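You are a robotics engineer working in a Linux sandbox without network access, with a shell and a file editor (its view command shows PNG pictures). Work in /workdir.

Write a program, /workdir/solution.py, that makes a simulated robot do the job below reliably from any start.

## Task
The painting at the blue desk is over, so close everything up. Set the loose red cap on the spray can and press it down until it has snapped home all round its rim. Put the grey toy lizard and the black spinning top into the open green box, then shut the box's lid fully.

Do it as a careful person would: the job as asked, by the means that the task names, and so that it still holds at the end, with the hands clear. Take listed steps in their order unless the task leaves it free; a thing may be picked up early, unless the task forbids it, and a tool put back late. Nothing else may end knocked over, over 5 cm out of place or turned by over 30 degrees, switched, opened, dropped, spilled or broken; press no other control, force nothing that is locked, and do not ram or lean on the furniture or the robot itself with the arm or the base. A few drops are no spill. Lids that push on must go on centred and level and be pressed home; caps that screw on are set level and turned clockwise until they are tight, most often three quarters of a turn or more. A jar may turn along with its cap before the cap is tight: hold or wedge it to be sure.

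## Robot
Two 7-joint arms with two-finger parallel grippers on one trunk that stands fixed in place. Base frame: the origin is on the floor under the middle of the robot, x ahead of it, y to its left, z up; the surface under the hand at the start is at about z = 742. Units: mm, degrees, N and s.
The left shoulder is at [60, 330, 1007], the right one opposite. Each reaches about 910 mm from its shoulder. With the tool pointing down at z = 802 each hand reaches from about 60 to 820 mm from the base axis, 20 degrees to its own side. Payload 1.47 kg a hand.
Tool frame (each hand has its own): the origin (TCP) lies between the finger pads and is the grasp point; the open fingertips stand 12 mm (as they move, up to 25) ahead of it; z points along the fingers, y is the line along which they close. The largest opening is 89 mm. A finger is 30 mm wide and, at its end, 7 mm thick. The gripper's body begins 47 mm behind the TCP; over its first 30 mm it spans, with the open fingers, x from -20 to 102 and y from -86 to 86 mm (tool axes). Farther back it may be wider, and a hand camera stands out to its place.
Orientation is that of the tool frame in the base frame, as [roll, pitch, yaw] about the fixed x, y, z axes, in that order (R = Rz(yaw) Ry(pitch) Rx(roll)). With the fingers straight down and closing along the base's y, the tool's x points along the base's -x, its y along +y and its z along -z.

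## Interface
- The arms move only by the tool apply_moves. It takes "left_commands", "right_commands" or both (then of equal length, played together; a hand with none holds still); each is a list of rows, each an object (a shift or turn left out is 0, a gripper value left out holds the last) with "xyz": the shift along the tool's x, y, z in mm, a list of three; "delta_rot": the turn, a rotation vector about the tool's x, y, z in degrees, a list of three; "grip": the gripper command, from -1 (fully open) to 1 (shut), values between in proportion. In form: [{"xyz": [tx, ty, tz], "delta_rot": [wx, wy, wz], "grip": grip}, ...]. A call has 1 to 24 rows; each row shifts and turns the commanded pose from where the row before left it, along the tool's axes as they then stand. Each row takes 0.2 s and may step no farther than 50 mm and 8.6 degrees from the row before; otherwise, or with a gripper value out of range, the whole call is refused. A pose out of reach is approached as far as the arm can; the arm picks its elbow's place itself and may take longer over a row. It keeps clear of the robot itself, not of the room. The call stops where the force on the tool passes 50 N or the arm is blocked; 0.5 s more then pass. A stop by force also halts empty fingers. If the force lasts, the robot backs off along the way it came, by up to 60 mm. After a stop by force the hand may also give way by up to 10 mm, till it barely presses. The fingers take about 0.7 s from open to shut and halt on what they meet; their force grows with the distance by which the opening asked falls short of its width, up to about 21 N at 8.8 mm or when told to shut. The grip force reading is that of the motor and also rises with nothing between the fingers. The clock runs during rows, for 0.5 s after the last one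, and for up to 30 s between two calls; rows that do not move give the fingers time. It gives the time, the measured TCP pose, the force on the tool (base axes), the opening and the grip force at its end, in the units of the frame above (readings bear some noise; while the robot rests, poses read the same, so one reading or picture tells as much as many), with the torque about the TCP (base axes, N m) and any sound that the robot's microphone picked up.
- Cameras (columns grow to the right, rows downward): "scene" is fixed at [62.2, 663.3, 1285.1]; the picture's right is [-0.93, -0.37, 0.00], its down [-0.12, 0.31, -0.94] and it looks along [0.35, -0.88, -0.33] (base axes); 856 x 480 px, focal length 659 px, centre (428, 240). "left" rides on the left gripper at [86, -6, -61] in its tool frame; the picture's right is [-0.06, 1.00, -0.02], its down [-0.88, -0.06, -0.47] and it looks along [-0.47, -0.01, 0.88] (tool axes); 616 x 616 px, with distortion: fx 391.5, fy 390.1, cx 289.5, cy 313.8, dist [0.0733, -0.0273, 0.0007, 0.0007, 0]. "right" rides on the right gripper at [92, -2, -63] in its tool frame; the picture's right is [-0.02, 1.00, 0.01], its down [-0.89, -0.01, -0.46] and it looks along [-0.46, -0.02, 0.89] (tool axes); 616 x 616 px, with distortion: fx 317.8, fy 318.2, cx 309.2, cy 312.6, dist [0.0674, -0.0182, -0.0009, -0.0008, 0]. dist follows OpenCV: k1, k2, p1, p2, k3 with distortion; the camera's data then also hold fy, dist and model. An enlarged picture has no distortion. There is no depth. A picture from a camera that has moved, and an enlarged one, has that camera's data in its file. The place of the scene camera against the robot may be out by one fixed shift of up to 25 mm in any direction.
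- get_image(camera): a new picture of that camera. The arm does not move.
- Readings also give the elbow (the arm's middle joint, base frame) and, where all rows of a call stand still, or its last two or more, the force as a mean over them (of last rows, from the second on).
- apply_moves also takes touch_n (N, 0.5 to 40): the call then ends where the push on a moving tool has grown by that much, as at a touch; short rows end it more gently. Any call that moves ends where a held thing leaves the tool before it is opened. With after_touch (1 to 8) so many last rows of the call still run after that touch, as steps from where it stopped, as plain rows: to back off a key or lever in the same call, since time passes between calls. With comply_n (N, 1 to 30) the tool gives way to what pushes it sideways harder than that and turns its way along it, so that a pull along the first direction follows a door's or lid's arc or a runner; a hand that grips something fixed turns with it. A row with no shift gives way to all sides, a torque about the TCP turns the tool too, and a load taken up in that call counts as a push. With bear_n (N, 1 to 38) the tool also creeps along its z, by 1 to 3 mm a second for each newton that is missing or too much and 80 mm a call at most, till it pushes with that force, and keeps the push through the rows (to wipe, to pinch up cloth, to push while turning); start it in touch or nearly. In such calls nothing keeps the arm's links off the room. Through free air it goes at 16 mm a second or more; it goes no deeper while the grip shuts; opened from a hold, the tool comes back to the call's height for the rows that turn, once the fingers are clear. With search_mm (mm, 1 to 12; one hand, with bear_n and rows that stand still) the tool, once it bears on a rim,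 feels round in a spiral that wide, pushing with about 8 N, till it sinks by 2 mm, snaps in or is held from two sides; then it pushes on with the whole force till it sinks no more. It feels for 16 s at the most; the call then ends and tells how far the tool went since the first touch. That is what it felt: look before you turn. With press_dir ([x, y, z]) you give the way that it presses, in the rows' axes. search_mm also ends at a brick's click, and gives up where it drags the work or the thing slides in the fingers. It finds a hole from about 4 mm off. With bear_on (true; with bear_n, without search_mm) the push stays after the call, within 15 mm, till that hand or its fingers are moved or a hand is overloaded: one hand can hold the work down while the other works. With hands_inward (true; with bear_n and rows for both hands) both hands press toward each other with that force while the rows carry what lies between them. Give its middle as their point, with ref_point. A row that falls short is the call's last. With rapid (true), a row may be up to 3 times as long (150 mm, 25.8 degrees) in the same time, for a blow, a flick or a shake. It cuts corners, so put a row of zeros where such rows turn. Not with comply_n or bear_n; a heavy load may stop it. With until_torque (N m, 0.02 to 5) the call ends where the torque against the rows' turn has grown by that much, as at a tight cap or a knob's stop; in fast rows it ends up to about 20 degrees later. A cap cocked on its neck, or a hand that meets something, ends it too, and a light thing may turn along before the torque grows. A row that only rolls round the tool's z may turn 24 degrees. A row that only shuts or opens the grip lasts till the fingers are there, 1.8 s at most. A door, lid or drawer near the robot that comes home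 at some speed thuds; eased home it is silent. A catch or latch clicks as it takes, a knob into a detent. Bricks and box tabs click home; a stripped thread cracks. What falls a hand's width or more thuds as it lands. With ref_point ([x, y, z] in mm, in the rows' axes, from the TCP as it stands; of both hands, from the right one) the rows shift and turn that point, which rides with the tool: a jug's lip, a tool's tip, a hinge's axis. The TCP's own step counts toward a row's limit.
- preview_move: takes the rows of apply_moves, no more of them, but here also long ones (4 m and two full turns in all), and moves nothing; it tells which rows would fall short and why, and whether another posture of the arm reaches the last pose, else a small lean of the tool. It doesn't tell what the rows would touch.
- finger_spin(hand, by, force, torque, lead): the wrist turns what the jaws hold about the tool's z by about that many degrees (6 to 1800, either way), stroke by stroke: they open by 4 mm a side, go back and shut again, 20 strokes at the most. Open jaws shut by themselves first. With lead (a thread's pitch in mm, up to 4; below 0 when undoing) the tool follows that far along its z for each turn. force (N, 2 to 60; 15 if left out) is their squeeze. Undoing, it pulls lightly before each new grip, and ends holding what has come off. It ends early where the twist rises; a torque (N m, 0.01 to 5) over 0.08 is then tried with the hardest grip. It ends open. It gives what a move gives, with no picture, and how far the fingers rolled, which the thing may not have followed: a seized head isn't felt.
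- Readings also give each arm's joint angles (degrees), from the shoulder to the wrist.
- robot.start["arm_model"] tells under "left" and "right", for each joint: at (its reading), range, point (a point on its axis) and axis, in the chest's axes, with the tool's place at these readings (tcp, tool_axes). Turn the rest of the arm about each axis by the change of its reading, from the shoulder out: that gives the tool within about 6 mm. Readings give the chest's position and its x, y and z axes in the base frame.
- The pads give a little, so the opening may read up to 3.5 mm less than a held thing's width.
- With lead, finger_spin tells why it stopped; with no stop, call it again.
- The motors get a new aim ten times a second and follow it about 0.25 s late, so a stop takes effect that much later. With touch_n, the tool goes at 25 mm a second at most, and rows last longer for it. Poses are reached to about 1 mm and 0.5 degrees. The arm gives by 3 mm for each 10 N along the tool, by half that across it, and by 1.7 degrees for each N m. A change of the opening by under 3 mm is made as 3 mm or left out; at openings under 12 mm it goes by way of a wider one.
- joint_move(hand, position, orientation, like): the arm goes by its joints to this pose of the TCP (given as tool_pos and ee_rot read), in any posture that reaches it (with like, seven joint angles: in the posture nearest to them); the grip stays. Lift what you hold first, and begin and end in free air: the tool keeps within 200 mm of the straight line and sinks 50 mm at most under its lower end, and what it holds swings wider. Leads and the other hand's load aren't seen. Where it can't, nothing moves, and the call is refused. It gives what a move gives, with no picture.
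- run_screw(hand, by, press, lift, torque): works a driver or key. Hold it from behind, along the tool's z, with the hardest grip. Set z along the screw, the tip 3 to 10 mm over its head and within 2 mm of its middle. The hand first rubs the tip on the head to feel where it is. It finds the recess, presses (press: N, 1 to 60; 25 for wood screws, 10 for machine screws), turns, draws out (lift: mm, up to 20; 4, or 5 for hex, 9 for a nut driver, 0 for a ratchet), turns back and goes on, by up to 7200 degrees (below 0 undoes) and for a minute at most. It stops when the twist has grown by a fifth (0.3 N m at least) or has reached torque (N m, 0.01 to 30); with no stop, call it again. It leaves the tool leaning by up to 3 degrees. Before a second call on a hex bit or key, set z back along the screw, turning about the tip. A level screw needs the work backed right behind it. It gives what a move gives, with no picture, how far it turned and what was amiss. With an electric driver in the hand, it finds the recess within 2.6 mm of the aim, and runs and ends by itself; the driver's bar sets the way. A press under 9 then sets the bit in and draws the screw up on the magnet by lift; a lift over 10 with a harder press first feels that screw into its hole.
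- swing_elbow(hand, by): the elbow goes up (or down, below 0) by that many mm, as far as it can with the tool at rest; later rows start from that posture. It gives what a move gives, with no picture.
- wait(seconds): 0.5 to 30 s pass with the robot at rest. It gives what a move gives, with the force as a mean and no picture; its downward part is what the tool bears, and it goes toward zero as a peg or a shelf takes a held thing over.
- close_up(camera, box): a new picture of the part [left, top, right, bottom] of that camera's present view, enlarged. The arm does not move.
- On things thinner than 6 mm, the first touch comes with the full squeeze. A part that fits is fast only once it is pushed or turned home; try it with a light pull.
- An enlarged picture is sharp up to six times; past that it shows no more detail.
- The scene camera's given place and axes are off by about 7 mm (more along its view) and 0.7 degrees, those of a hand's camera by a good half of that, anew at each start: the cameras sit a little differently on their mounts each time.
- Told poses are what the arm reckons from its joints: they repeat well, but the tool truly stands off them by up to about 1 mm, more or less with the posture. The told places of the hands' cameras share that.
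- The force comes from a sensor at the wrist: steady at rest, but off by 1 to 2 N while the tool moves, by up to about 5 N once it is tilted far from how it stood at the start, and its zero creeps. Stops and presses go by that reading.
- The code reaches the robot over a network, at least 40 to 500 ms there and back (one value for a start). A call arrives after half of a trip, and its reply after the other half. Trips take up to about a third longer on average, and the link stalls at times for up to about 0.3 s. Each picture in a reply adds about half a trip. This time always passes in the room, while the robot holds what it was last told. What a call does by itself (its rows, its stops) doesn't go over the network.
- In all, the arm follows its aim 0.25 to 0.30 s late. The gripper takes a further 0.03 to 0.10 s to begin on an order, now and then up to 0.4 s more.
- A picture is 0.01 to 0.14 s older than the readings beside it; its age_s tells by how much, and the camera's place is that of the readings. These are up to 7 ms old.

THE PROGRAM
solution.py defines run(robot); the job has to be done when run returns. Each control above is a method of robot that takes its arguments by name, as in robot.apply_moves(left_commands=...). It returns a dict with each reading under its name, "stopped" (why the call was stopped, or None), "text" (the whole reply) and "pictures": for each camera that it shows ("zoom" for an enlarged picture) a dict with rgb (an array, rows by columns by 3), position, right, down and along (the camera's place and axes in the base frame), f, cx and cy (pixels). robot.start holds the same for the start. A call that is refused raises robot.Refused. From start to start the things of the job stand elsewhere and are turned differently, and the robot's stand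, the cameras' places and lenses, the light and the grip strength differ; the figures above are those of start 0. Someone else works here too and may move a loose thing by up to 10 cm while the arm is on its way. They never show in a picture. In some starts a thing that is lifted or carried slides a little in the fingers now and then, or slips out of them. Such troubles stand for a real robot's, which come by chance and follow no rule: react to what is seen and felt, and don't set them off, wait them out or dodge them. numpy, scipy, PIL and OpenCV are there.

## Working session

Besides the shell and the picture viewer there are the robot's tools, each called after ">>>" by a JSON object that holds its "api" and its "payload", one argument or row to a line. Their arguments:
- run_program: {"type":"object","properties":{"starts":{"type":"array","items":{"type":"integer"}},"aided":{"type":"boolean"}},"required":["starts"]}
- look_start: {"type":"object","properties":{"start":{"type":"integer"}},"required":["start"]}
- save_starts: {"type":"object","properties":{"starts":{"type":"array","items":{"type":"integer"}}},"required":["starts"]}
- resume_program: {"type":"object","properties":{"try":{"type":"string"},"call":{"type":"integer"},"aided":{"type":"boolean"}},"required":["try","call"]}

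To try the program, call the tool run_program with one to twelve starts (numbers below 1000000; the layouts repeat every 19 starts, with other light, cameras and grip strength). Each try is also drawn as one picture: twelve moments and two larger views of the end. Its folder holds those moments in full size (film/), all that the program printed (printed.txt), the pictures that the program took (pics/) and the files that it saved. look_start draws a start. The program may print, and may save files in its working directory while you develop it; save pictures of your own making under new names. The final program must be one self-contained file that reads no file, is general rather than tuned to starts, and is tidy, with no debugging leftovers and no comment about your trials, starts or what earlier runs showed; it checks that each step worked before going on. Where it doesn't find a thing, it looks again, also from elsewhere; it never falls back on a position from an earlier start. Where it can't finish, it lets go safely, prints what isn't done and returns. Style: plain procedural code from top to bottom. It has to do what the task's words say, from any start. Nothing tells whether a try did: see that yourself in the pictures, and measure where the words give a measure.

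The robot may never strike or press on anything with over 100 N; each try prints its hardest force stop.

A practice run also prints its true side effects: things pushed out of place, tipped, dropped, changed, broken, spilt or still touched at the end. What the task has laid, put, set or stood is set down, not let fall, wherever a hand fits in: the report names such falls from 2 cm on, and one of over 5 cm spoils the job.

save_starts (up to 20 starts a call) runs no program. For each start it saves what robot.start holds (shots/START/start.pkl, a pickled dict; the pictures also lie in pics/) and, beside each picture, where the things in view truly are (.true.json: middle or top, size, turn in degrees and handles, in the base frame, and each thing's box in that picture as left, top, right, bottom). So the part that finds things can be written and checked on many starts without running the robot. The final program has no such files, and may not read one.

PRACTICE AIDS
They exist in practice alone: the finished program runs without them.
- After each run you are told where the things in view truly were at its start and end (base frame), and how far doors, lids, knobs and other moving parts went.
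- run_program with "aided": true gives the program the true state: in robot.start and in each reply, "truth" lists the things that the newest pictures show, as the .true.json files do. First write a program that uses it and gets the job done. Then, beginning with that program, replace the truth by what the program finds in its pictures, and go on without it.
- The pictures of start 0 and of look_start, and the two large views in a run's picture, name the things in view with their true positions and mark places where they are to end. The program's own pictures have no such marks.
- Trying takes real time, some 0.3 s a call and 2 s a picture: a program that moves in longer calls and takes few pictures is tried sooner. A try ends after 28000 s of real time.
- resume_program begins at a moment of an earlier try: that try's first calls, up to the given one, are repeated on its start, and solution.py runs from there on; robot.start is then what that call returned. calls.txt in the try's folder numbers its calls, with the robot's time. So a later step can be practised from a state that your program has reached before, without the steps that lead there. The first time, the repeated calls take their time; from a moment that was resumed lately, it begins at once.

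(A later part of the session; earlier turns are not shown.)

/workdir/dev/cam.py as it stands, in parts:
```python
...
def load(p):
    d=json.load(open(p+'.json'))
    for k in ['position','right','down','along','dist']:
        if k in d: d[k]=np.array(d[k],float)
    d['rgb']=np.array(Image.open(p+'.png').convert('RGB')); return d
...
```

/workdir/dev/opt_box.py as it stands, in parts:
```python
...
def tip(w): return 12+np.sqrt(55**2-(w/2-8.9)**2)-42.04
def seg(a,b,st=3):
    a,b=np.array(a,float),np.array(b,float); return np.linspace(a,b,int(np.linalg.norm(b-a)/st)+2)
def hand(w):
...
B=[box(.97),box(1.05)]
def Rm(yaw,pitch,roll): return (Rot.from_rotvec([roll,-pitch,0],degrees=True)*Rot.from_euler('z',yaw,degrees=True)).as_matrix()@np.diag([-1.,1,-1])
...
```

```bash
cd /workdir/dev && cat > opt_box2.py <<'E'
from opt_box import *
from scipy import ndimage as ni
occ=np.ones((330,260,330),bool); O=np.array([200,130,0])
for k in(.97,1.05):
    a,b=50.5*k,75*k
    P=[B[k>1].data[B[k>1].data[:,2]<=119*k]]
    for v in np.arange(-b,b,1.):
        P+= [seg((a-5,v,120*k),(a+1,v,146*k),1),seg((a+1,v,146*k),(a-27,v,235*k),1)]
    P=np.round(np.vstack(P)+O).astype(int); occ[tuple(P.T)]=False
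D=ni.distance_transform_edt(occ).astype(np.float32)
def cl(X): return ni.map_coordinates(D,(X+O).T,order=1,mode='nearest').min()
def place(x,Ob):
    R=Rm(*x[2:5]); o=Ob@R.T; return np.array([x[0],x[1],3.5-o[:,2].min()]),R
def final(x,H,Ob):
    p,R=place(x,Ob); X=H@R.T+p
    return min(cl(np.vstack([X-R[:,2]*d for d in (0,3,6,9,12,16,20,24,29,35,42,50,65,80,120)])),cl(Ob@R.T+p))
def path(W,A):
    m=99
    for a,b in zip(W,W[1:]):
        for t in np.linspace(0,1,16):
            w=a+t*(b-a); m=min(m,cl(A@Rm(*w[3:]).T+w[:3]))
    return m
np.set_printoptions(precision=1,suppress=True)
if __name__=='__main__':
  for s in (4,14):
    t=tip(40); liz=np.vstack([seg((s-34,0,t+1),(s+34,0,t+1)),seg((s-14,-20,t+1),(s-14,20,t+1)),seg((s+7,-20,t+1),(s+7,20,t+1))]); H=hand(46)
    for pm,rm in((10,0),(10,8),(14,8)):
        r=differential_evolution(lambda x:-final(x,H,liz)-.02*x[1],[(-15,25),(-5,28),(0,45),(4,pm),(-.01,rm)],seed=1,maxiter=25,popsize=10,polish=False)
        p,R=place(r.x,liz); w0=np.r_[p,r.x[2:]]; A=np.vstack([hand(40),liz])
        def ways(y):
            w1=np.r_[y[0],y[1],120,w0[3],y[2],w0[5]]; w2=w1+[-20,0,40,0,0,0]; return [w0,w1,w2]
        q=differential_evolution(lambda y:-path(ways(y),A)+.02*y[2],[(-25,25),(-15,20),(5,35)],seed=1,maxiter=10,popsize=8,polish=False)
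        print('s',s,'final',w0,round(final(r.x,H,liz),1),'entry',q.x,round(path(ways(q.x),A),1))
  t=tip(50)-11; an=np.linspace(0,6.28,30); top=np.vstack([np.c_[25*np.cos(an),25*np.sin(an),t+7+0*an],np.c_[11*np.cos(an),11*np.sin(an),t+45+0*an]]); H=hand(57)
  for v in(-15,-20,-25,-30,25,30):
    r=differential_evolution(lambda x:-final(x,H,top),[(-25,20),(v-.1,v),(0,60),(0,10),(-9,9)],seed=1,maxiter=25,popsize=10,polish=False)
    print('top',r.x,place(r.x,top)[0][2].round(),round(-r.fun,1))
E
time python3 opt_box2.py
```

```text
s 4 final [-7.4  1.6 34.1 20.4  9.9 -0. ] 3.3 entry [-17.8  17.   12.8] 3.6
s 4 final [-9.9 12.1 35.5 20.1  9.9  7.1] 5.5 entry [-14.7  12.7  16.1] 5.9
s 4 final [ 1.8 10.5 37.4 27.4 13.7  6.2] 6.6 entry [-19.6  -1.1  14.1] 6.6
s 14 final [-6.9  5.5 35.6 22.9  9.9 -0. ] 2.7 entry [-10.1  19.5  16.7] 2.8
s 14 final [-7.4 12.9 37.9 28.1  9.9  7.2] 3.8 entry [-10.4   3.5  17.2] 4.5
s 14 final [-0.4 13.8 40.4 27.3 13.6  8. ] 7.7 entry [-10.5  10.7  19.4] 7.7
top [-16.8 -15.1   0.2  10.   -7.6] 61.0 10.9
top [-19.2 -20.    0.2   9.9  -7.2] 61.0 8.2
top [-13.3 -25.   23.5   9.8  -8.4] 61.0 3.4
top [-24.  -30.1  41.4   4.3  -9. ] 61.0 1.6
top [-23.3  24.9   0.2   9.2   5.1] 61.0 3.7
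top [-8.2 30.  39.6  9.9  3. ] 61.0 3.2
real	0m30.511s
user	0m29.694s
sys	0m0.940s
```

```bash
mkdir -p /workdir/src && cd /workdir/src && cat > a_head.py <<'E'
"""Cap the spray can, put the grey lizard and the spinning top into the green box, and shut it.

The left hand does the cap and the box's lid, the right hand the toys. Things are found by
fitting simple models to pictures of the hand cameras. Units: mm, degrees, N; base frame.
"""
from itertools import combinations, product
from types import SimpleNamespace

import cv2
import numpy as np
from scipy import ndimage
from scipy.optimize import least_squares
from scipy.spatial.transform import Rotation

UP = np.array([0.0, 0.0, 1.0])
FINGERS_DOWN = np.diag([-1.0, 1.0, -1.0])
FULL_OPENING = 88.7
RIGHT_SHOULDER = np.array([60.0, -330.0, 1007.0])
LOWEST_YAW = {'left': -300.0, 'right': -60.0}  # where each wrist's one turn of travel begins


class Trouble(Exception):
    """A step cannot go on as planned."""

E
cat > b_motion.py <<'E'

# ---------------------------------------------------------------- moving the hands
# A pose is [x, y, z, lean_x, lean_y, yaw]: fingers down, turned by yaw, then leant over by a
# level rotation vector. At yaw 0 the hand's camera is on the robot's side and looks ahead.

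def heading(yaw):
    return np.array([np.cos(np.radians(yaw)), np.sin(np.radians(yaw)), 0.0])


def pose_at(place, yaw, pitch=0.0, roll=0.0, turn=0.0):
    """The fingers lean ahead by pitch and to the left by roll, and are turned on by turn."""
    lean = roll * heading(yaw) + pitch * heading(yaw - 90)
    return np.r_[place, lean[:2], yaw + turn]


def shifted(pose, shift):
    return np.r_[pose[:3] + shift, pose[3:]]


def at_height(pose, z):
    return np.r_[pose[:2], z, pose[3:]]


def axes_of(pose):
    lean = Rotation.from_rotvec([pose[3], pose[4], 0], degrees=True)
    return (lean * Rotation.from_euler('z', pose[5], degrees=True)).as_matrix() @ FINGERS_DOWN


def present(job, hand):
    """The hand's measured pose."""
    axes = Rotation.from_euler('xyz', job.read[hand + '_ee_rot'], degrees=True).as_matrix()
    hinge = np.cross(-UP, axes[:, 2])
    sine = np.linalg.norm(hinge) + 1e-12
    lean = hinge / sine * np.arctan2(sine, -axes[2, 2])
    ahead = -Rotation.from_rotvec(-lean).apply(axes[:, 0])
    yaw = (np.degrees(np.arctan2(ahead[1], ahead[0])) - LOWEST_YAW[hand]) % 360 + LOWEST_YAW[hand]
    return np.r_[job.read[hand + '_tool_pos'], np.degrees(lean[:2]), yaw]


def note(job, reply):
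    """Keep a reply's readings and sounds; give why the call stopped, if it did."""
    job.read.update(reply)
    job.heard += str(reply.get('heard') or '')
    return reply['stopped']


def play(job, hand, rows, **options):
    for first in range(0, len(rows), 24):
        stopped = note(job, job.robot.apply_moves(**{hand + '_commands': rows[first:first + 24]},
                                                  **options))
        if stopped:
            return stopped
    return None


def rows_along(poses, step):
    rows = []
    for start, end in zip(poses, poses[1:]):
        way = end - start
        count = int(max(np.linalg.norm(way[:3]) / step, np.linalg.norm(way[3:]) / 8)) + 1
        line = np.linspace(start, end, count + 1)
        for here, there in zip(line, line[1:]):
            back = axes_of(here).T
            turn = Rotation.from_matrix(back @ axes_of(there)).as_rotvec(degrees=True)
            rows.append({'xyz': (back @ (there - here)[:3]).tolist(), 'delta_rot': turn.tolist()})
    return rows


def is_at(job, hand, pose, within):
    miss = present(job, hand) - pose
    return np.linalg.norm(miss[:3]) < within and np.linalg.norm(miss[3:]) < within / 2


def move(job, hand, *poses, step=35, exact=False):
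    """Go through free air by way of these poses."""
    stopped = play(job, hand, rows_along([present(job, hand), *poses], step))
    for _ in range(2):
        if not stopped and not is_at(job, hand, poses[-1], 0.6 if exact else 5):
            stopped = play(job, hand, rows_along([present(job, hand), poses[-1]], step))
    if stopped or not is_at(job, hand, poses[-1], 8):
        raise Trouble(stopped or f'the {hand} hand cannot reach {np.round(poses[-1][:3])}')


def feel(job, hand, *poses, force=4, step=4):
    """Go slowly till something is touched; give the distance left to the last pose."""
    stopped = play(job, hand, rows_along([present(job, hand), *poses], step), touch_n=force)
    if stopped and 'left the tool' in stopped:
        raise Trouble(stopped)
    return np.linalg.norm((poses[-1] - present(job, hand))[:3])


def press(job, hand, force, sound, deepest):
    """From a touch, push straight down till the sound is heard or the force is met; ease off."""
    start, sent = present(job, hand), np.zeros(3)
    back = axes_of(start).T
    rest = job.read[hand + '_wrist_force'][2]
    job.heard = ''
    for _ in range(30):
        was_heard = sound in job.heard
        shift = np.r_[(start - present(job, hand))[:2], -2.0]
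        if play(job, hand, [{'xyz': (back @ shift).tolist()}, {}, {}]):
            return sound in job.heard
        sent += shift
        push = job.read[hand + '_wrist_force'][2] - min(rest, 2)
        if was_heard or push > force or start[2] - present(job, hand)[2] > deepest:
            break
    slack = (present(job, hand) - start)[:3] - sent
    play(job, hand, [{'xyz': (back @ slack / 4).tolist()}] * 4)
    return sound in job.heard


def grip(job, hand, opening, gently=False):
    """Drive the fingers to an opening; give the one that they reach."""
    now = job.read[hand + '_grip_width']
    count = int(abs(opening - now) / 3.2) if gently else 1
    widths = np.linspace(now, opening, max(count, 1) + 1)[1:]
    play(job, hand, [{'grip': float(np.clip(1 - 2 * w / FULL_OPENING, -1, 1))} for w in widths])
    return job.read[hand + '_grip_width']


def tip_reach(opening):
    """How far the fingertips stand ahead of the TCP: the fingers swing on 55 mm links."""
    return np.sqrt(55 ** 2 - (opening / 2 - 8.9) ** 2) - 30


def tuck_elbow(job, swivel=60):
    """Lean the right elbow inward, away from the sloping ceiling on that side."""
    pose = present(job, 'right')
    line = pose[:3] - 247 * axes_of(pose)[:, 2] - RIGHT_SHOULDER
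    inward = np.cross(UP, line) / np.linalg.norm(line[:2])
    upward = np.cross(line, inward) / np.linalg.norm(line)
    elbow = job.read['right_elbow'] - RIGHT_SHOULDER
    radius = np.hypot(elbow @ inward, elbow @ upward)
    rise = (radius * np.cos(np.radians(swivel)) - elbow @ upward) * upward[2]
    if elbow @ inward > 15 and abs(rise) > 25:
        note(job, job.robot.swing_elbow(hand='right', by=float(rise)))


def unwind(job, hand):
    """Turn a wrist that is wound to the wrong end of its travel nearly once round."""
    sign = 1 if hand == 'right' else -1
    if sign * job.read[hand + '_joint angles'][6] < -60:
        for _ in range(2):
            play(job, hand, [{'delta_rot': [0, 0, sign * 10]}] * 15)
            if hand == 'right':
                tuck_elbow(job)

E
cat > c_truth.py <<'E'

def look(job, hand, tag=''):
    r = job.robot.get_image(camera=hand)
    META.append(dict(hand=hand, tag=tag, pose=present(job, hand), width=job.read[hand+'_grip_width'], truth=dict(T), call=NCALL[0]))
    return r['pictures'][hand]

def tv(n): return np.array(T[n]['centre'], float)
E
cat > d_task0.py <<'E'

PARK = {'left': pose_at([330, 270, 1080], -30), 'right': pose_at([330, -400, 955], 40)}
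SURVEY = {'left': [pose_at([330, 40, 1100], 0), pose_at([480, 30, 1080], 10, -30),
                   pose_at([370, 200, 1080], -75), pose_at([430, 110, 1080], -150, -10)],
          'right': [pose_at([470, -330, 1000], 5, 12), pose_at([570, -310, 1030], 20, -12),
                    pose_at([590, -320, 1030], 85, -22), pose_at([600, -280, 1030], 150, -18)]}

def survey(job, hand):
    for p in SURVEY[hand]:
        move(job, hand, p)
        if hand == 'right': tuck_elbow(job)
        look(job, hand, 'survey')

def cap_yaw(cap, can):
    best = None
    for yaw in range(0, -91, -15):
        H = [cap[:2] - heading(yaw)[:2] * a + heading(yaw + 90)[:2] * b for a, b in [(0, 86), (0, -86), (110, 20), (110, -20), (60, 10), (60, -10), (-55, 18), (-55, -18), (25, 52), (25, -52), (-25, 52), (-25, -52)]]
        c = min(min(np.linalg.norm(h - can[:2]) - 35 for h in H), 25) + yaw * .02
        if best is None or c > best[0]: best = (c, yaw)
    return best[1]

def do_cap(job):
    h = 'left'
    for attempt in range(4):
        grip(job, h, FULL_OPENING)
        move(job, h, at_height(present(job, h), max(present(job, h)[2], 1080)))
        survey(job, h)
        can, cap = tv('spray can'), tv('lid'); D = T['lid']['size'][0]; desk, ctop = T['spray can']['foot_top_z']
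        job.desk = desk
        if T['lid']['tilt'] > 20: raise Trouble('cap lies over')
        yaw = cap_yaw(cap, can)
        g = pose_at([cap[0], cap[1], desk + .78 * D - 30 + tip_reach(D)], yaw)
        try:
            move(job, h, at_height(g, desk + 285)); look(job, h, 'cap_high')
            if np.linalg.norm(tv('lid') - cap) > 5 or np.linalg.norm(tv('spray can') - can) > 5: continue
            grip(job, h, D + 12)
            move(job, h, shifted(g, UP * 80), exact=True); look(job, h, 'cap_low')
            if np.linalg.norm(tv('lid') - cap) > 5: continue
            if feel(job, h, g) > 5: print('cap blocked'); continue
            w = grip(job, h, D - 12, True); print('cap width', w)
            move(job, h, at_height(g, ctop + 100), step=25); look(job, h, 'cap_held')
            for k in range(3):
                can = tv('spray can')
                p = pose_at([can[0], can[1], ctop + 100], yaw)
                move(job, h, p, step=25); look(job, h, 'can_high')
                if np.linalg.norm(tv('spray can') - can) > 5: continue
                move(job, h, at_height(p, ctop + 48), step=25, exact=True); look(job, h, 'can_low')
                if np.linalg.norm(tv('spray can') - can) < 5: break
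            p = shifted(present(job, h), (tv('spray can') - tv('lid')) * [1, 1, 0])
            seat = g[2] + .826 * (ctop - desk)
            move(job, h, p, exact=True)
            left = feel(job, h, at_height(p, seat - 6), force=3, step=2.5)
            print('touch over seat', round(left - 6, 1), brief('lid'))
            s = press(job, h, 28, 'snap', 14); print('snap', s, round(present(job, h)[2] - seat, 1), brief('lid'), brief('spray can'))
            grip(job, h, D + 14, True)
            move(job, h, at_height(p, ctop + 110)); look(job, h, 'capped')
            grip(job, h, 0)
            top = desk + 1.114 * (ctop - desk)
            move(job, h, at_height(p, top + tip_reach(0) + 14))
            left = feel(job, h, at_height(p, top + tip_reach(0) - 6), force=3, step=2)
            s = press(job, h, 36, 'snap', 10); print('again', round(left - 6, 1), s, round(present(job, h)[2] - top - tip_reach(0), 1), brief('lid'), brief('spray can'))
            move(job, h, at_height(p, 1080)); grip(job, h, FULL_OPENING)
            for q in SURVEY[h][0], SURVEY[h][2]:
                move(job, h, q); look(job, h, 'capped')
            return
        except Trouble as e:
            print('trouble', e); note(job, job.robot.wait(seconds=3)); look(job, h, 'lost')

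def boxpose(u, v, z, pitch, roll=0, turn=0):
    b = T['green parts box inside']; yaw = b['yaw'] + 90
    return pose_at(np.array(b['top']) + heading(yaw) * u + heading(yaw + 90) * v + UP * (z - 3.5), yaw, pitch, roll, turn)

def do_toy(job, name):
    h = 'right'; desk = job.desk
    for attempt in range(4):
        try:
            grip(job, h, FULL_OPENING)
            c = tv(name)
            if attempt and (c[0] < 520 and c[1] > -300 or c[2] < 700): print('lost at', brief(name)); return
            far = np.linalg.norm((c - RIGHT_SHOULDER)[:2]); lean = np.degrees(max(0, far - 700) / 247) * heading(-90)
            L = np.r_[0, 0, 0, lean[:2], 0]
            move(job, h, pose_at([c[0] - 50, c[1] - 25, desk + 150], 15, -5)); tuck_elbow(job); look(job, h, name + '_front')
            move(job, h, pose_at([c[0] - 10, c[1] - 10, desk + 150], 60, -10) + 2 * L); look(job, h, name + '_mid')
            if np.linalg.norm(tv(name) - c) > 5: continue
            if name == 'grey':
                yaw = (T[name]['yaw'] + 180) % 360
                g = pose_at(np.r_[c[:2], desk + tip_reach(47)] + 14 * heading(yaw), (yaw - 15) % 180 + 15) + L; op, wd = 47, 40
            else:
                g = pose_at(np.r_[c[:2], T[name]['foot_top_z'][1] - 12 + tip_reach(50)], 70, 10) + L * .3; op, wd = 62, 50
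            move(job, h, at_height(g, desk + 115), exact=True); tuck_elbow(job); look(job, h, name + '_hover')
            if np.linalg.norm(tv(name) - c) > 5: continue
            grip(job, h, op)
            if name == 'grey':
                left = feel(job, h, shifted(g, -5 * UP), force=3, step=3); print('desk touch', round(left - 5, 1))
                move(job, h, shifted(present(job, h), 2 * UP))
            else: print('left', feel(job, h, g))
            w = grip(job, h, wd - 12, True); print(name, 'width', w)
            move(job, h, at_height(g, desk + 140), step=20); look(job, h, name + '_held')
            turn = 27 if name == 'grey' else 12
            move(job, h, boxpose(-50, -215, 160, 10, 0, 40), step=25); tuck_elbow(job); look(job, h, 'box_side')
            move(job, h, boxpose(-60, 0, 175, 15, 0, turn), step=25); look(job, h, 'box_front')
            if name == 'grey': W = [boxpose(-26, 9, 160, 20, 8, 27), boxpose(-9, 11, 120, 20, 8, 27), boxpose(0, 13, 41, 14, 8, 27)]
            else: W = [boxpose(-25, -10, 165, 14, -6, 12), boxpose(-16, -13, 125, 12, -6, 12), boxpose(-18, -19, 55, 10, -6, 12)]
            move(job, h, W[0], step=20, exact=True)
            left = feel(job, h, *W[1:]); print('in box, left', round(left, 1), brief(name), job.read['right_wrist_force'])
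            grip(job, h, wd + 7, True)
            p = present(job, h)
            move(job, h, shifted(p, -axes_of(p)[:, 2] * 90), boxpose(-60, 0, 175, 15, 0, turn), step=15)
            grip(job, h, FULL_OPENING)
            move(job, h, boxpose(-60, 0, 280, 5, 0, 25), boxpose(-10, 0, 280, -15, 0, 25)); look(job, h, 'inside')
            print(name, brief(name), 'box', brief('green parts box'))
            move(job, h, boxpose(-60, -60, 280, 0, 0, 25), boxpose(-50, -215, 180, 0, 0, 30)); tuck_elbow(job)
            return
        except Trouble as e:
            print('trouble', e); note(job, job.robot.wait(seconds=3)); look(job, h, 'lost')
            p = present(job, h); move(job, h, shifted(p, axes_of(p)[:, 2] * min(0, p[2] - desk - 170)))
            grip(job, h, FULL_OPENING)
            move(job, h, boxpose(-50, -215, 180, 0, 0, 30)); look(job, h, 'lost'); print(name, brief(name))

def do_lid(job):
    h = 'left'
    move(job, h, boxpose(-60, 40, 320, 0, 0, -20)); look(job, h, 'lid_open')
    move(job, h, boxpose(-110, 0, 280, 10)); look(job, h, 'lid_open')
    grip(job, h, 0)
    k = T['green parts box']['size'][2] / 119
    def arc(phi, r): return boxpose(50 * k - r * np.cos(np.radians(phi)) + 15, 0, 122 * k + r * np.sin(np.radians(phi)) + 24, 0)
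    move(job, h, at_height(arc(100, 92), job.desk + 295)); print('behind lid', feel(job, h, arc(100, 92)))
    move(job, h, *[arc(p, 92 if p > 15 else 100) for p in range(90, -1, -10)], step=10); print(brief('green parts box lid'))
    move(job, h, boxpose(-45 * k, 0, 140 * k, 0), step=10)
    left = feel(job, h, boxpose(-45 * k, 0, 100, 0), force=3, step=2); z0 = present(job, h)[2]
    s = press(job, h, 36, 'click', 14); print('lid', s, 'k', round(k, 3), round(z0 - job.desk, 1), round(present(job, h)[2] - job.desk, 1), brief('green parts box lid'), brief('green parts box'))
    move(job, h, boxpose(-45, 0, 270, 0)); grip(job, h, FULL_OPENING); look(job, h, 'lid_shut')
    move(job, h, boxpose(-110, 0, 280, 10)); look(job, h, 'lid_shut')
    move(job, h, boxpose(-60, 40, 320, 0, 0, -20)); look(job, h, 'lid_shut')

def run(robot):
    job = SimpleNamespace(robot=robot, read=dict(robot.start), heard='', desk=745)
    unwind(job, 'right'); unwind(job, 'left')
    tuck_elbow(job)
    move(job, 'right', pose_at([310, -260, 1060], 20), PARK['right'])
    try: do_cap(job)
    except Trouble as e: print('CAP FAILED', e)
    move(job, 'left', PARK['left'])
    tuck_elbow(job); look(job, 'right', 'survey')
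    survey(job, 'right')
    move(job, 'right', SURVEY['right'][1], pose_at([540, -390, 960], 15))
    do_toy(job, 'grey'); do_toy(job, 'spinning top')
    move(job, 'right', pose_at([330, -450, 925], 40))
    do_lid(job)
    move(job, 'left', PARK['left'])
E
cat > z_dbg.py <<'E'


import pickle as _pk, traceback as _tb
T = {}; META = []; NCALL = [0]; LOG = []
def brief(n):
    t = T.get(n)
    return t and ' '.join(str(int(x)) for x in t['centre']) + ''.join(f' {k[0]}{t[k]:g}' for k in ('tilt', 'yaw', 'now') if k in t)
def _take(r):
    L = r.get('truth') or []
    for t in L:
        n = t['name']
        if n == 'toy lizard':
            both = [u for u in L if u['name'] == n]
            if len(both) == 2 and 'black' not in T: n = 'grey' if t['centre'][0] == max(u['centre'][0] for u in both) else 'black'
            elif 'black' in T: n = 'black' if np.linalg.norm(np.subtract(t['centre'], T['black']['centre'])) < 10 else 'grey'
            else: continue
        T[n] = t
class _Spy:
    def __init__(s, robot):
        s.r = robot; s.start = robot.start; s.Refused = robot.Refused; _take(robot.start); s.last = {}
    def __getattr__(s, name):
        def f(**kw):
            r = getattr(s.r, name)(**kw); NCALL[0] += 1; _take(r)
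            h = kw.get('hand') or kw.get('camera') or ('left' if 'left_commands' in kw else 'right')
            line = f'{NCALL[0]} {name} {h} '
            if h + '_tool_pos' in r:
                line += f"t{r.get('clock')} {r[h+'_tool_pos']} {r[h+'_ee_rot']} w{r[h+'_grip_width']} F{r[h+'_wrist_force']} q{[int(x) for x in r[h+'_joint angles']]} e{[int(x) for x in r[h+'_elbow']]} {(r['stopped'] or '')[:40]} {r.get('heard') or ''}"
            for n in ('lid', 'spray can', 'grey', 'black', 'spinning top', 'green parts box', 'green parts box lid', 'nozzle tray', 'black tray'):
                b = brief(n)
                if b != s.last.get(n): line += f' | {n}: {b}'; s.last[n] = b
            LOG.append(line)
            return r
        return f
_run = run
def run(robot):
    try: _run(_Spy(robot))
    except Exception: print(_tb.format_exc()[-600:])
    finally:
        open('log.txt', 'w').write('\n'.join(LOG) + '\n'); _pk.dump(META, open('meta.pkl', 'wb'))
E
cat a_head.py b_motion.py c_truth.py d_task0.py z_dbg.py > ../solution.py
```

```text
(no output)
```

>>> {"api": "run_program", "payload": {
  "starts": [0,1],
  "aided": true
}}

```text
start 0: the program ran to its end; ended at 220 s after 141 calls; force stops 0; side effects: none; picture: runs/013_start0/film.png
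truly, at the start (base frame, mm): spray can middle [459.0, 45.0, 828.0], turned 94.0 degrees; toy lizard middle [676.0, -421.0, 747.0], turned -72.0 degrees; green parts box inside top [395.0, -129.0, 745.0], turned -93.0 degrees; spinning top middle [667.0, -259.0, 768.0], turned -53.0 degrees; green parts box lid middle [446.0, -132.0, 917.0], turned to 112.0 degrees (shut 0.0, open 112.0); spool feeder lid middle [674.0, 38.0, 934.0], turned to -0.0 degrees (shut 0.0, open 72.0); lid middle [453.0, 137.0, 766.0], turned -96.0 degrees; gantry lead middle [521.0, 281.0, 821.0]; green parts box middle [393.0, -129.0, 801.0], turned -93.0 degrees; filament spool middle [686.0, 83.0, 864.0], turned -2.0 degrees; filament spool middle [684.0, -5.0, 864.0], turned -2.0 degrees; filament spool middle [688.0, 171.0, 864.0], turned 177.0 degrees; open printer preheat button middle [390.0, 310.0, 767.0], slid to -0.0 (shut 0.0, open 3.0); filament spool middle [681.0, -93.0, 864.0], turned -2.0 degrees; open printer stop button middle [391.0, 338.0, 767.0], slid to -0.0 (shut 0.0, open 3.0); spool feeder dry button middle [524.0, -154.0, 776.0], slid to -0.0 (shut 0.0, open 3.0)
truly, at the end (base frame, mm): spray can middle [459.0, 45.0, 828.0], turned 94.0 degrees; toy lizard middle [387.0, -119.0, 751.0], turned -156.0 degrees; spinning top middle [490.0, -301.0, 760.0], turned -81.0 degrees; green parts box lid middle [397.0, -129.0, 846.0], turned to -0.0 degrees (shut 0.0, open 112.0); model tower middle [560.0, -472.0, 774.0], turned -92.0 degrees; model tower middle [560.0, -565.0, 774.0], turned -12.0 degrees; black tray middle [580.0, -519.0, 767.0], turned -92.0 degrees; model tree middle [600.0, -520.0, 778.0], turned -52.0 degrees; gantry lead middle [521.0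, 281.0, 821.0]; toy lizard middle [602.0, -396.0, 747.0], turned -32.0 degrees; green parts box middle [394.0, -129.0, 801.0], turned -93.0 degrees; lid middle [453.0, 137.0, 766.0], turned -96.0 degrees; spool feeder dry button middle [524.0, -154.0, 776.0], slid to -0.0 (shut 0.0, open 3.0); nozzle tray middle [672.0, -288.0, 755.0], turned -75.0 degrees; filament spool middle [688.0, 171.0, 864.0], turned 177.0 degrees; spool feeder lid middle [674.0, 38.0, 934.0], turned to -0.0 degrees (shut 0.0, open 72.0)
truly, parts that move: green parts box lid turns from 0 (shut) to 112 (open) degrees: 112 at the start, -0 to 112 on the way, -0 at the end; spool feeder lid turns from 0 (shut) to 72 (open) degrees: -0 at the start, -0 to -0 on the way, -0 at the end; open printer preheat button slides from 0 (shut) to 3 (open) mm: -0 at the start, -0 to -0 on the way, -0 at the end; open printer stop button slides from 0 (shut) to 3 (open) mm: -0 at the start, -0 to -0 on the way, -0 at the end; spool feeder dry button slides from 0 (shut) to 3 (open) mm: -0 at the start, -0 to -0 on the way, -0 at the end; open printer start button slides from 0 (shut) to 3 (open) mm: -0 at the start, -0 to -0 on the way, -0 at the end; light bar button slides from 0 (shut) to 3 (open) mm: -0 at the start, -0 to -0 on the way, -0 at the end; open printer gantry slides from -112 (shut) to 100 (open) mm: -0 at the start, -0 to -0 on the way, -0 at the end
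CAP FAILED the left hand cannot reach [ 430.  110. 1080.]
desk touch -3.3
grey width 40.1
in box, left 4.0 388 -119 762 t19 y-156 [-0.1, -0.1, 0.4]
grey 386 -119 751 t0 y-156 box 393 -129 801 t0 y-93
left 1.184688406294429
spinning top width 49.6
trouble stopped in row 10 (right hand): the held thing left the tool; the commanded pose is now the measured one
spinning top 492 -308 760 t71 y-81
left 0.7129100679601874
spinning top width 37.7
in box, left 0.5 490 -301 760 t71 y-81 [0.1, 0.2, 0.1]
spinning top 490 -301 760 t71 y-81 box 393 -129 801 t0 y-93
behind lid 1.2083359536036957
392 -129 864 n20.2
lid True k 1.0 113.3 108.4 397 -129 846 n-0 394 -129 801 t0 y-93

start 1: the program ran to its end; ended at 180 s after 96 calls; force stops 0; side effects: none; picture: runs/013_start1/film.png
truly, at the start (base frame, mm): spray can middle [358.0, -69.0, 825.0], turned -87.0 degrees; toy lizard middle [711.0, -522.0, 748.0], turned -86.0 degrees; green parts box inside top [433.0, -200.0, 746.0], turned -82.0 degrees; spinning top middle [704.0, -377.0, 769.0], turned 136.0 degrees; green parts box lid middle [482.0, -194.0, 914.0], turned to 112.0 degrees (shut 0.0, open 112.0); green parts box middle [430.0, -200.0, 800.0], turned -82.0 degrees; lid middle [463.0, 42.0, 766.0], turned -64.0 degrees; spool feeder dry button middle [563.0, -252.0, 777.0], slid to -0.0 (shut 0.0, open 3.0)
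truly, at the end (base frame, mm): spray can middle [358.0, -69.0, 825.0], turned -87.0 degrees; toy lizard middle [422.0, -192.0, 751.0], turned -145.0 degrees; green parts box inside top [433.0, -200.0, 746.0], turned -82.0 degrees; spinning top middle [419.0, -224.0, 768.0], turned 84.0 degrees; green parts box lid middle [482.0, -194.0, 914.0], turned to 112.0 degrees (shut 0.0, open 112.0); green parts box middle [431.0, -200.0, 800.0], turned -82.0 degrees; model tower middle [589.0, -569.0, 775.0], turned -93.0 degrees; spool feeder dry button middle [563.0, -252.0, 777.0], slid to -0.0 (shut 0.0, open 3.0); toy lizard middle [634.0, -497.0, 748.0], turned -33.0 degrees; black tray middle [608.0, -619.0, 767.0], turned -93.0 degrees; model tower middle [585.0, -667.0, 775.0], turned -13.0 degrees; lid middle [463.0, 42.0, 766.0], turned -64.0 degrees; model tree middle [630.0, -620.0, 779.0], turned -53.0 degrees; spool feeder lid middle [718.0, -64.0, 935.0], turned to -0.0 degrees (shut 0.0, open 72.0); nozzle tray middle [707.0, -405.0, 756.0], turned -90.0 degrees; filament spool middle [722.0, -196.0, 865.0], turned -3.0 degrees
truly, parts that move: green parts box lid turns from 0 (shut) to 112 (open) degrees: 112 at the start, 112 to 112 on the way, 112 at the end; spool feeder dry button slides from 0 (shut) to 3 (open) mm: -0 at the start, -0 to -0 on the way, -0 at the end; open printer preheat button slides from 0 (shut) to 3 (open) mm: -0 at the start, -0 to -0 on the way, -0 at the end; open printer stop button slides from 0 (shut) to 3 (open) mm: -0 at the start, -0 to -0 on the way, -0 at the end; spool feeder lid turns from 0 (shut) to 72 (open) degrees: -0 at the start, -0 to -0 on the way, -0 at the end; open printer start button slides from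 0 (shut) to 3 (open) mm: -0 at the start, -0 to -0 on the way, -0 at the end; open printer next file button slides from 0 (shut) to 3 (open) mm: -0 at the start, -0 to -0 on the way, -0 at the end; open printer gantry slides from -112 (shut) to 100 (open) mm: -0 at the start, -0 to -0 on the way, -0 at the end
CAP FAILED the left hand cannot reach [ 430.  110. 1080.]
desk touch -2.3
grey width 40.0
in box, left 2.0 423 -192 761 t17 y-145 [-0.8, 0.1, -0.2]
grey 422 -193 751 t0 y-145 box 430 -200 800 t0 y-82
left 0.8516636003331074
spinning top width 49.6
in box, left 4.7 420 -225 770 t8 y86 [-0.6, 0.5, -0.7]
spinning top 419 -224 768 t0 y84 box 431 -200 800 t0 y-82
Traceback (most recent call last):
  File "solution.py", line 364, in run
    try: _run(_Spy(robot))
         ~~~~^^^^^^^^^^^^^
  File "solution.py", line 327, in run
    do_lid(job)
    ~~~~~~^^^^^
  File "solution.py", line 301, in do_lid
    move(job, h, boxpose(-110, 0, 280, 10)); look(job, h, 'lid_open')
    ~~~~^^^^^^^^^^^^^^^^^^^^^^^^^^^^^^^^^^^
  File "solution.py", line 105, in move
    raise Trouble(stopped or f'the {hand} hand cannot reach {np.round(poses[-1][:3])}')
<run_path>.Trouble: the left hand cannot reach [ 324. -215. 1022.]
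```

```bash
cd /workdir; sed -n 3,14p runs/013_start0/log.txt | cut -c1-220; echo; grep -n -B6 -A6 "left the tool\|row 10" runs/013_start0/log.txt | cut -c1-260 | head -30; echo; tail -8 runs/013_start1/log.txt | cut -c1-220; python3 -c "
import pickle
d=pickle.load(open('shots/0/start.pkl','rb')); print(d['arm_model']['left']['range'])"
```

```text
3 apply_moves left t5.1 [383.2, 80.3, 1100.6] [180.0, 0.0, -179.9] w88.7 F[0.0, 0.0, 0.0] q[40, -13, -2, 108, 0, 84, -141] e[49, 341, 1303]  
4 apply_moves left t6.0 [383.1, 80.4, 1100.6] [180.0, 0.0, -179.9] w88.7 F[0.0, 0.1, 0.1] q[40, -13, -2, 108, 0, 84, -141] e[49, 341, 1303]  
5 apply_moves left t7.1 [330.2, 40.0, 1100.3] [179.9, 0.0, -179.9] w88.7 F[0.1, 0.1, 0.0] q[43, -15, 2, 111, 0, 84, -133] e[37, 348, 1303]   | nozzle tray: 672 -288 755 t0 y-75
6 get_image left 
7 apply_moves left t9.1 [480.2, 29.1, 1078.6] [-179.7, -30.1, -170.5] w88.7 F[0.4, 0.2, -0.6] q[29, 32, -5, 54, 21, 117, -140] e[239, 235, 1225]  
8 get_image left 
9 apply_moves left t14.6 [368.9, 200.4, 1081.2] [179.8, -0.1, 105.1] w88.7 F[-0.2, 0.0, 0.0] q[-32, 92, 147, 114, -60, 141, -160] e[324, 465, 1037]  
10 get_image left 
11 apply_moves left t16.4 [386.2, 174.2, 1080.8] [177.7, -1.8, 84.0] w88.7 F[-0.3, 0.1, 0.1] q[-14, 98, 155, 110, -71, 155, -175] e[352, 381, 1010]  
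12 apply_moves left t17.3 [386.2, 174.3, 1080.9] [177.7, -1.8, 84.1] w88.7 F[-0.3, 0.0, 0.1] q[-14, 98, 155, 110, -71, 155, -175] e[352, 381, 1010]  
13 apply_moves left t18.2 [386.2, 174.3, 1080.9] [177.7, -1.8, 84.1] w88.7 F[-0.3, 0.1, 0.0] q[-14, 98, 155, 110, -71, 155, -175] e[352, 381, 1010]  
14 apply_moves left t20.7 [330.1, 269.9, 1080.3] [179.9, 0.0, 150.0] w88.7 F[-0.2, 0.0, -0.4] q[-44, 95, 151, 122, -50, 142, -115] e[289, 519, 1026]  

69-69 get_image right 
70-70 apply_moves right t104.7 [667.5, -258.7, 859.4] [-179.9, 9.9, -109.9] w61.9 F[0.4, -0.4, 0.1] q[-128, -54, 111, 90, 62, 73, 80] e[253, -166, 1163]  
71-71 apply_moves right t108.4 [667.6, -258.5, 799.7] [179.7, 10.3, -110.0] w61.9 F[0.1, -0.4, 0.4] q[-130, -58, 115, 92, 67, 69, 77] e[266, -160, 1139]  
72-72 apply_moves right t115.5 [667.5, -258.4, 800.3] [179.7, 10.3, -110.0] w49.6 F[0.5, -0.4, 0.7] q[-130, -58, 115, 92, 67, 69, 77] e[266, -160, 1139]  
73-73 apply_moves right t117.2 [666.3, -258.8, 884.9] [-179.9, 9.9, -109.9] w49.6 F[0.3, -0.3, -0.3] q[-127, -53, 108, 89, 61, 76, 81] e[248, -168, 1170]   | spinning top: 666 -260 853 t1 y-53
74-74 get_image right  | spinning top: 667 -260 852 t1 y-53
75:75 apply_moves right t120.2 [433.8, -315.6, 896.1] [-175.5, 7.5, -133.2] w39.1 F[0.1, -0.1, 0.2] q[-73, -53, 67, 145, 59, 66, 90] e[42, -104, 1199] stopped in row 10 (right hand): the held  | spinning top: 492 -308 760 t72 y-81
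76-76 wait right t123.8 [434.1, -315.4, 896.1] [-175.6, 7.4, -133.1] w39.1 F[-0.1, 0.0, 0.1] q[-73, -52, 67, 145, 59, 66, 90] e[43, -104, 1199]   | spinning top: 492 -308 760 t71 y-81
77-77 get_image right 
78-78 apply_moves right t125.0 [430.9, -316.6, 914.8] [-175.6, 7.5, -133.1] w39.1 F[0.1, -0.3, -0.1] q[-72, -53, 63, 144, 56, 69, 91] e[36, -104, 1198]  
79-79 apply_moves right t126.5 [430.9, -316.3, 914.9] [-175.6, 7.4, -133.1] w88.7 F[0.3, -0.2, -0.1] q[-72, -53, 64, 144, 56, 69, 91] e[37, -103, 1199]  
80-80 apply_moves right t127.8 [333.9, -341.1, 921.5] [180.0, 0.4, -153.0] w88.7 F[0.5, 0.0, 0.1] q[-66, -66, 52, 153, 47, 83, 107] e[-4, -80, 1154]  
81-81 get_image right 

89 apply_moves right t167.9 [413.7, -420.1, 922.0] [-179.9, 0.2, -141.9] w88.7 F[-0.6, 0.6, -0.6] q[-76, -32, 57, 140, 31, 62, 102] e[72, -188, 1268]  
90 swing_elbow right t169.6 [414.0, -419.7, 922.3] [-179.9, 0.2, -141.9] w88.7 F[-0.2, 0.3, -0.5] q[-97, -61, 67, 137, 54, 82, 83] e[140, -92, 1167]  
91 apply_moves right t171.2 [329.2, -449.5, 925.2] [-180.0, 0.0, -140.0] w88.7 F[-0.3, 0.4, -0.5] q[-92, -64, 55, 149, 48, 83, 72] e[114, -81, 1161]  
92 apply_moves left t174.9 [368.0, -168.8, 1062.8] [180.0, -0.1, 168.1] w88.7 F[-0.4, -0.1, -0.4] q[17, 66, 109, 65, -75, 116, -101] e[295, 204, 1138]  
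93 get_image left 
94 apply_moves left t177.1 [339.1, -199.8, 1035.0] [179.2, 6.6, -178.6] w88.7 F[-0.1, 0.0, 0.1] q[20, 65, 104, 70, -77, 112, -83] e[288, 191, 1138]  
95 apply_moves left t178.2 [339.5, -199.6, 1035.0] [179.2, 6.6, -178.7] w88.7 F[0.0, 0.0, 0.1] q[20, 66, 104, 70, -77, 112, -83] e[288, 191, 1138]  
96 apply_moves left t179.3 [339.5, -199.6, 1035.0] [179.2, 6.6, -178.7] w88.7 F[0.0, -0.1, 0.1] q[20, 66, 104, 70, -77, 112, -83] e[288, 191, 1138]  
[[-175.0, 175.0], [-116.0, 118.0], [-175.0, 175.0], [-3.0, 181.0], [-175.0, 175.0], [-95.0, 178.0], [-175.0, 175.0]]
```

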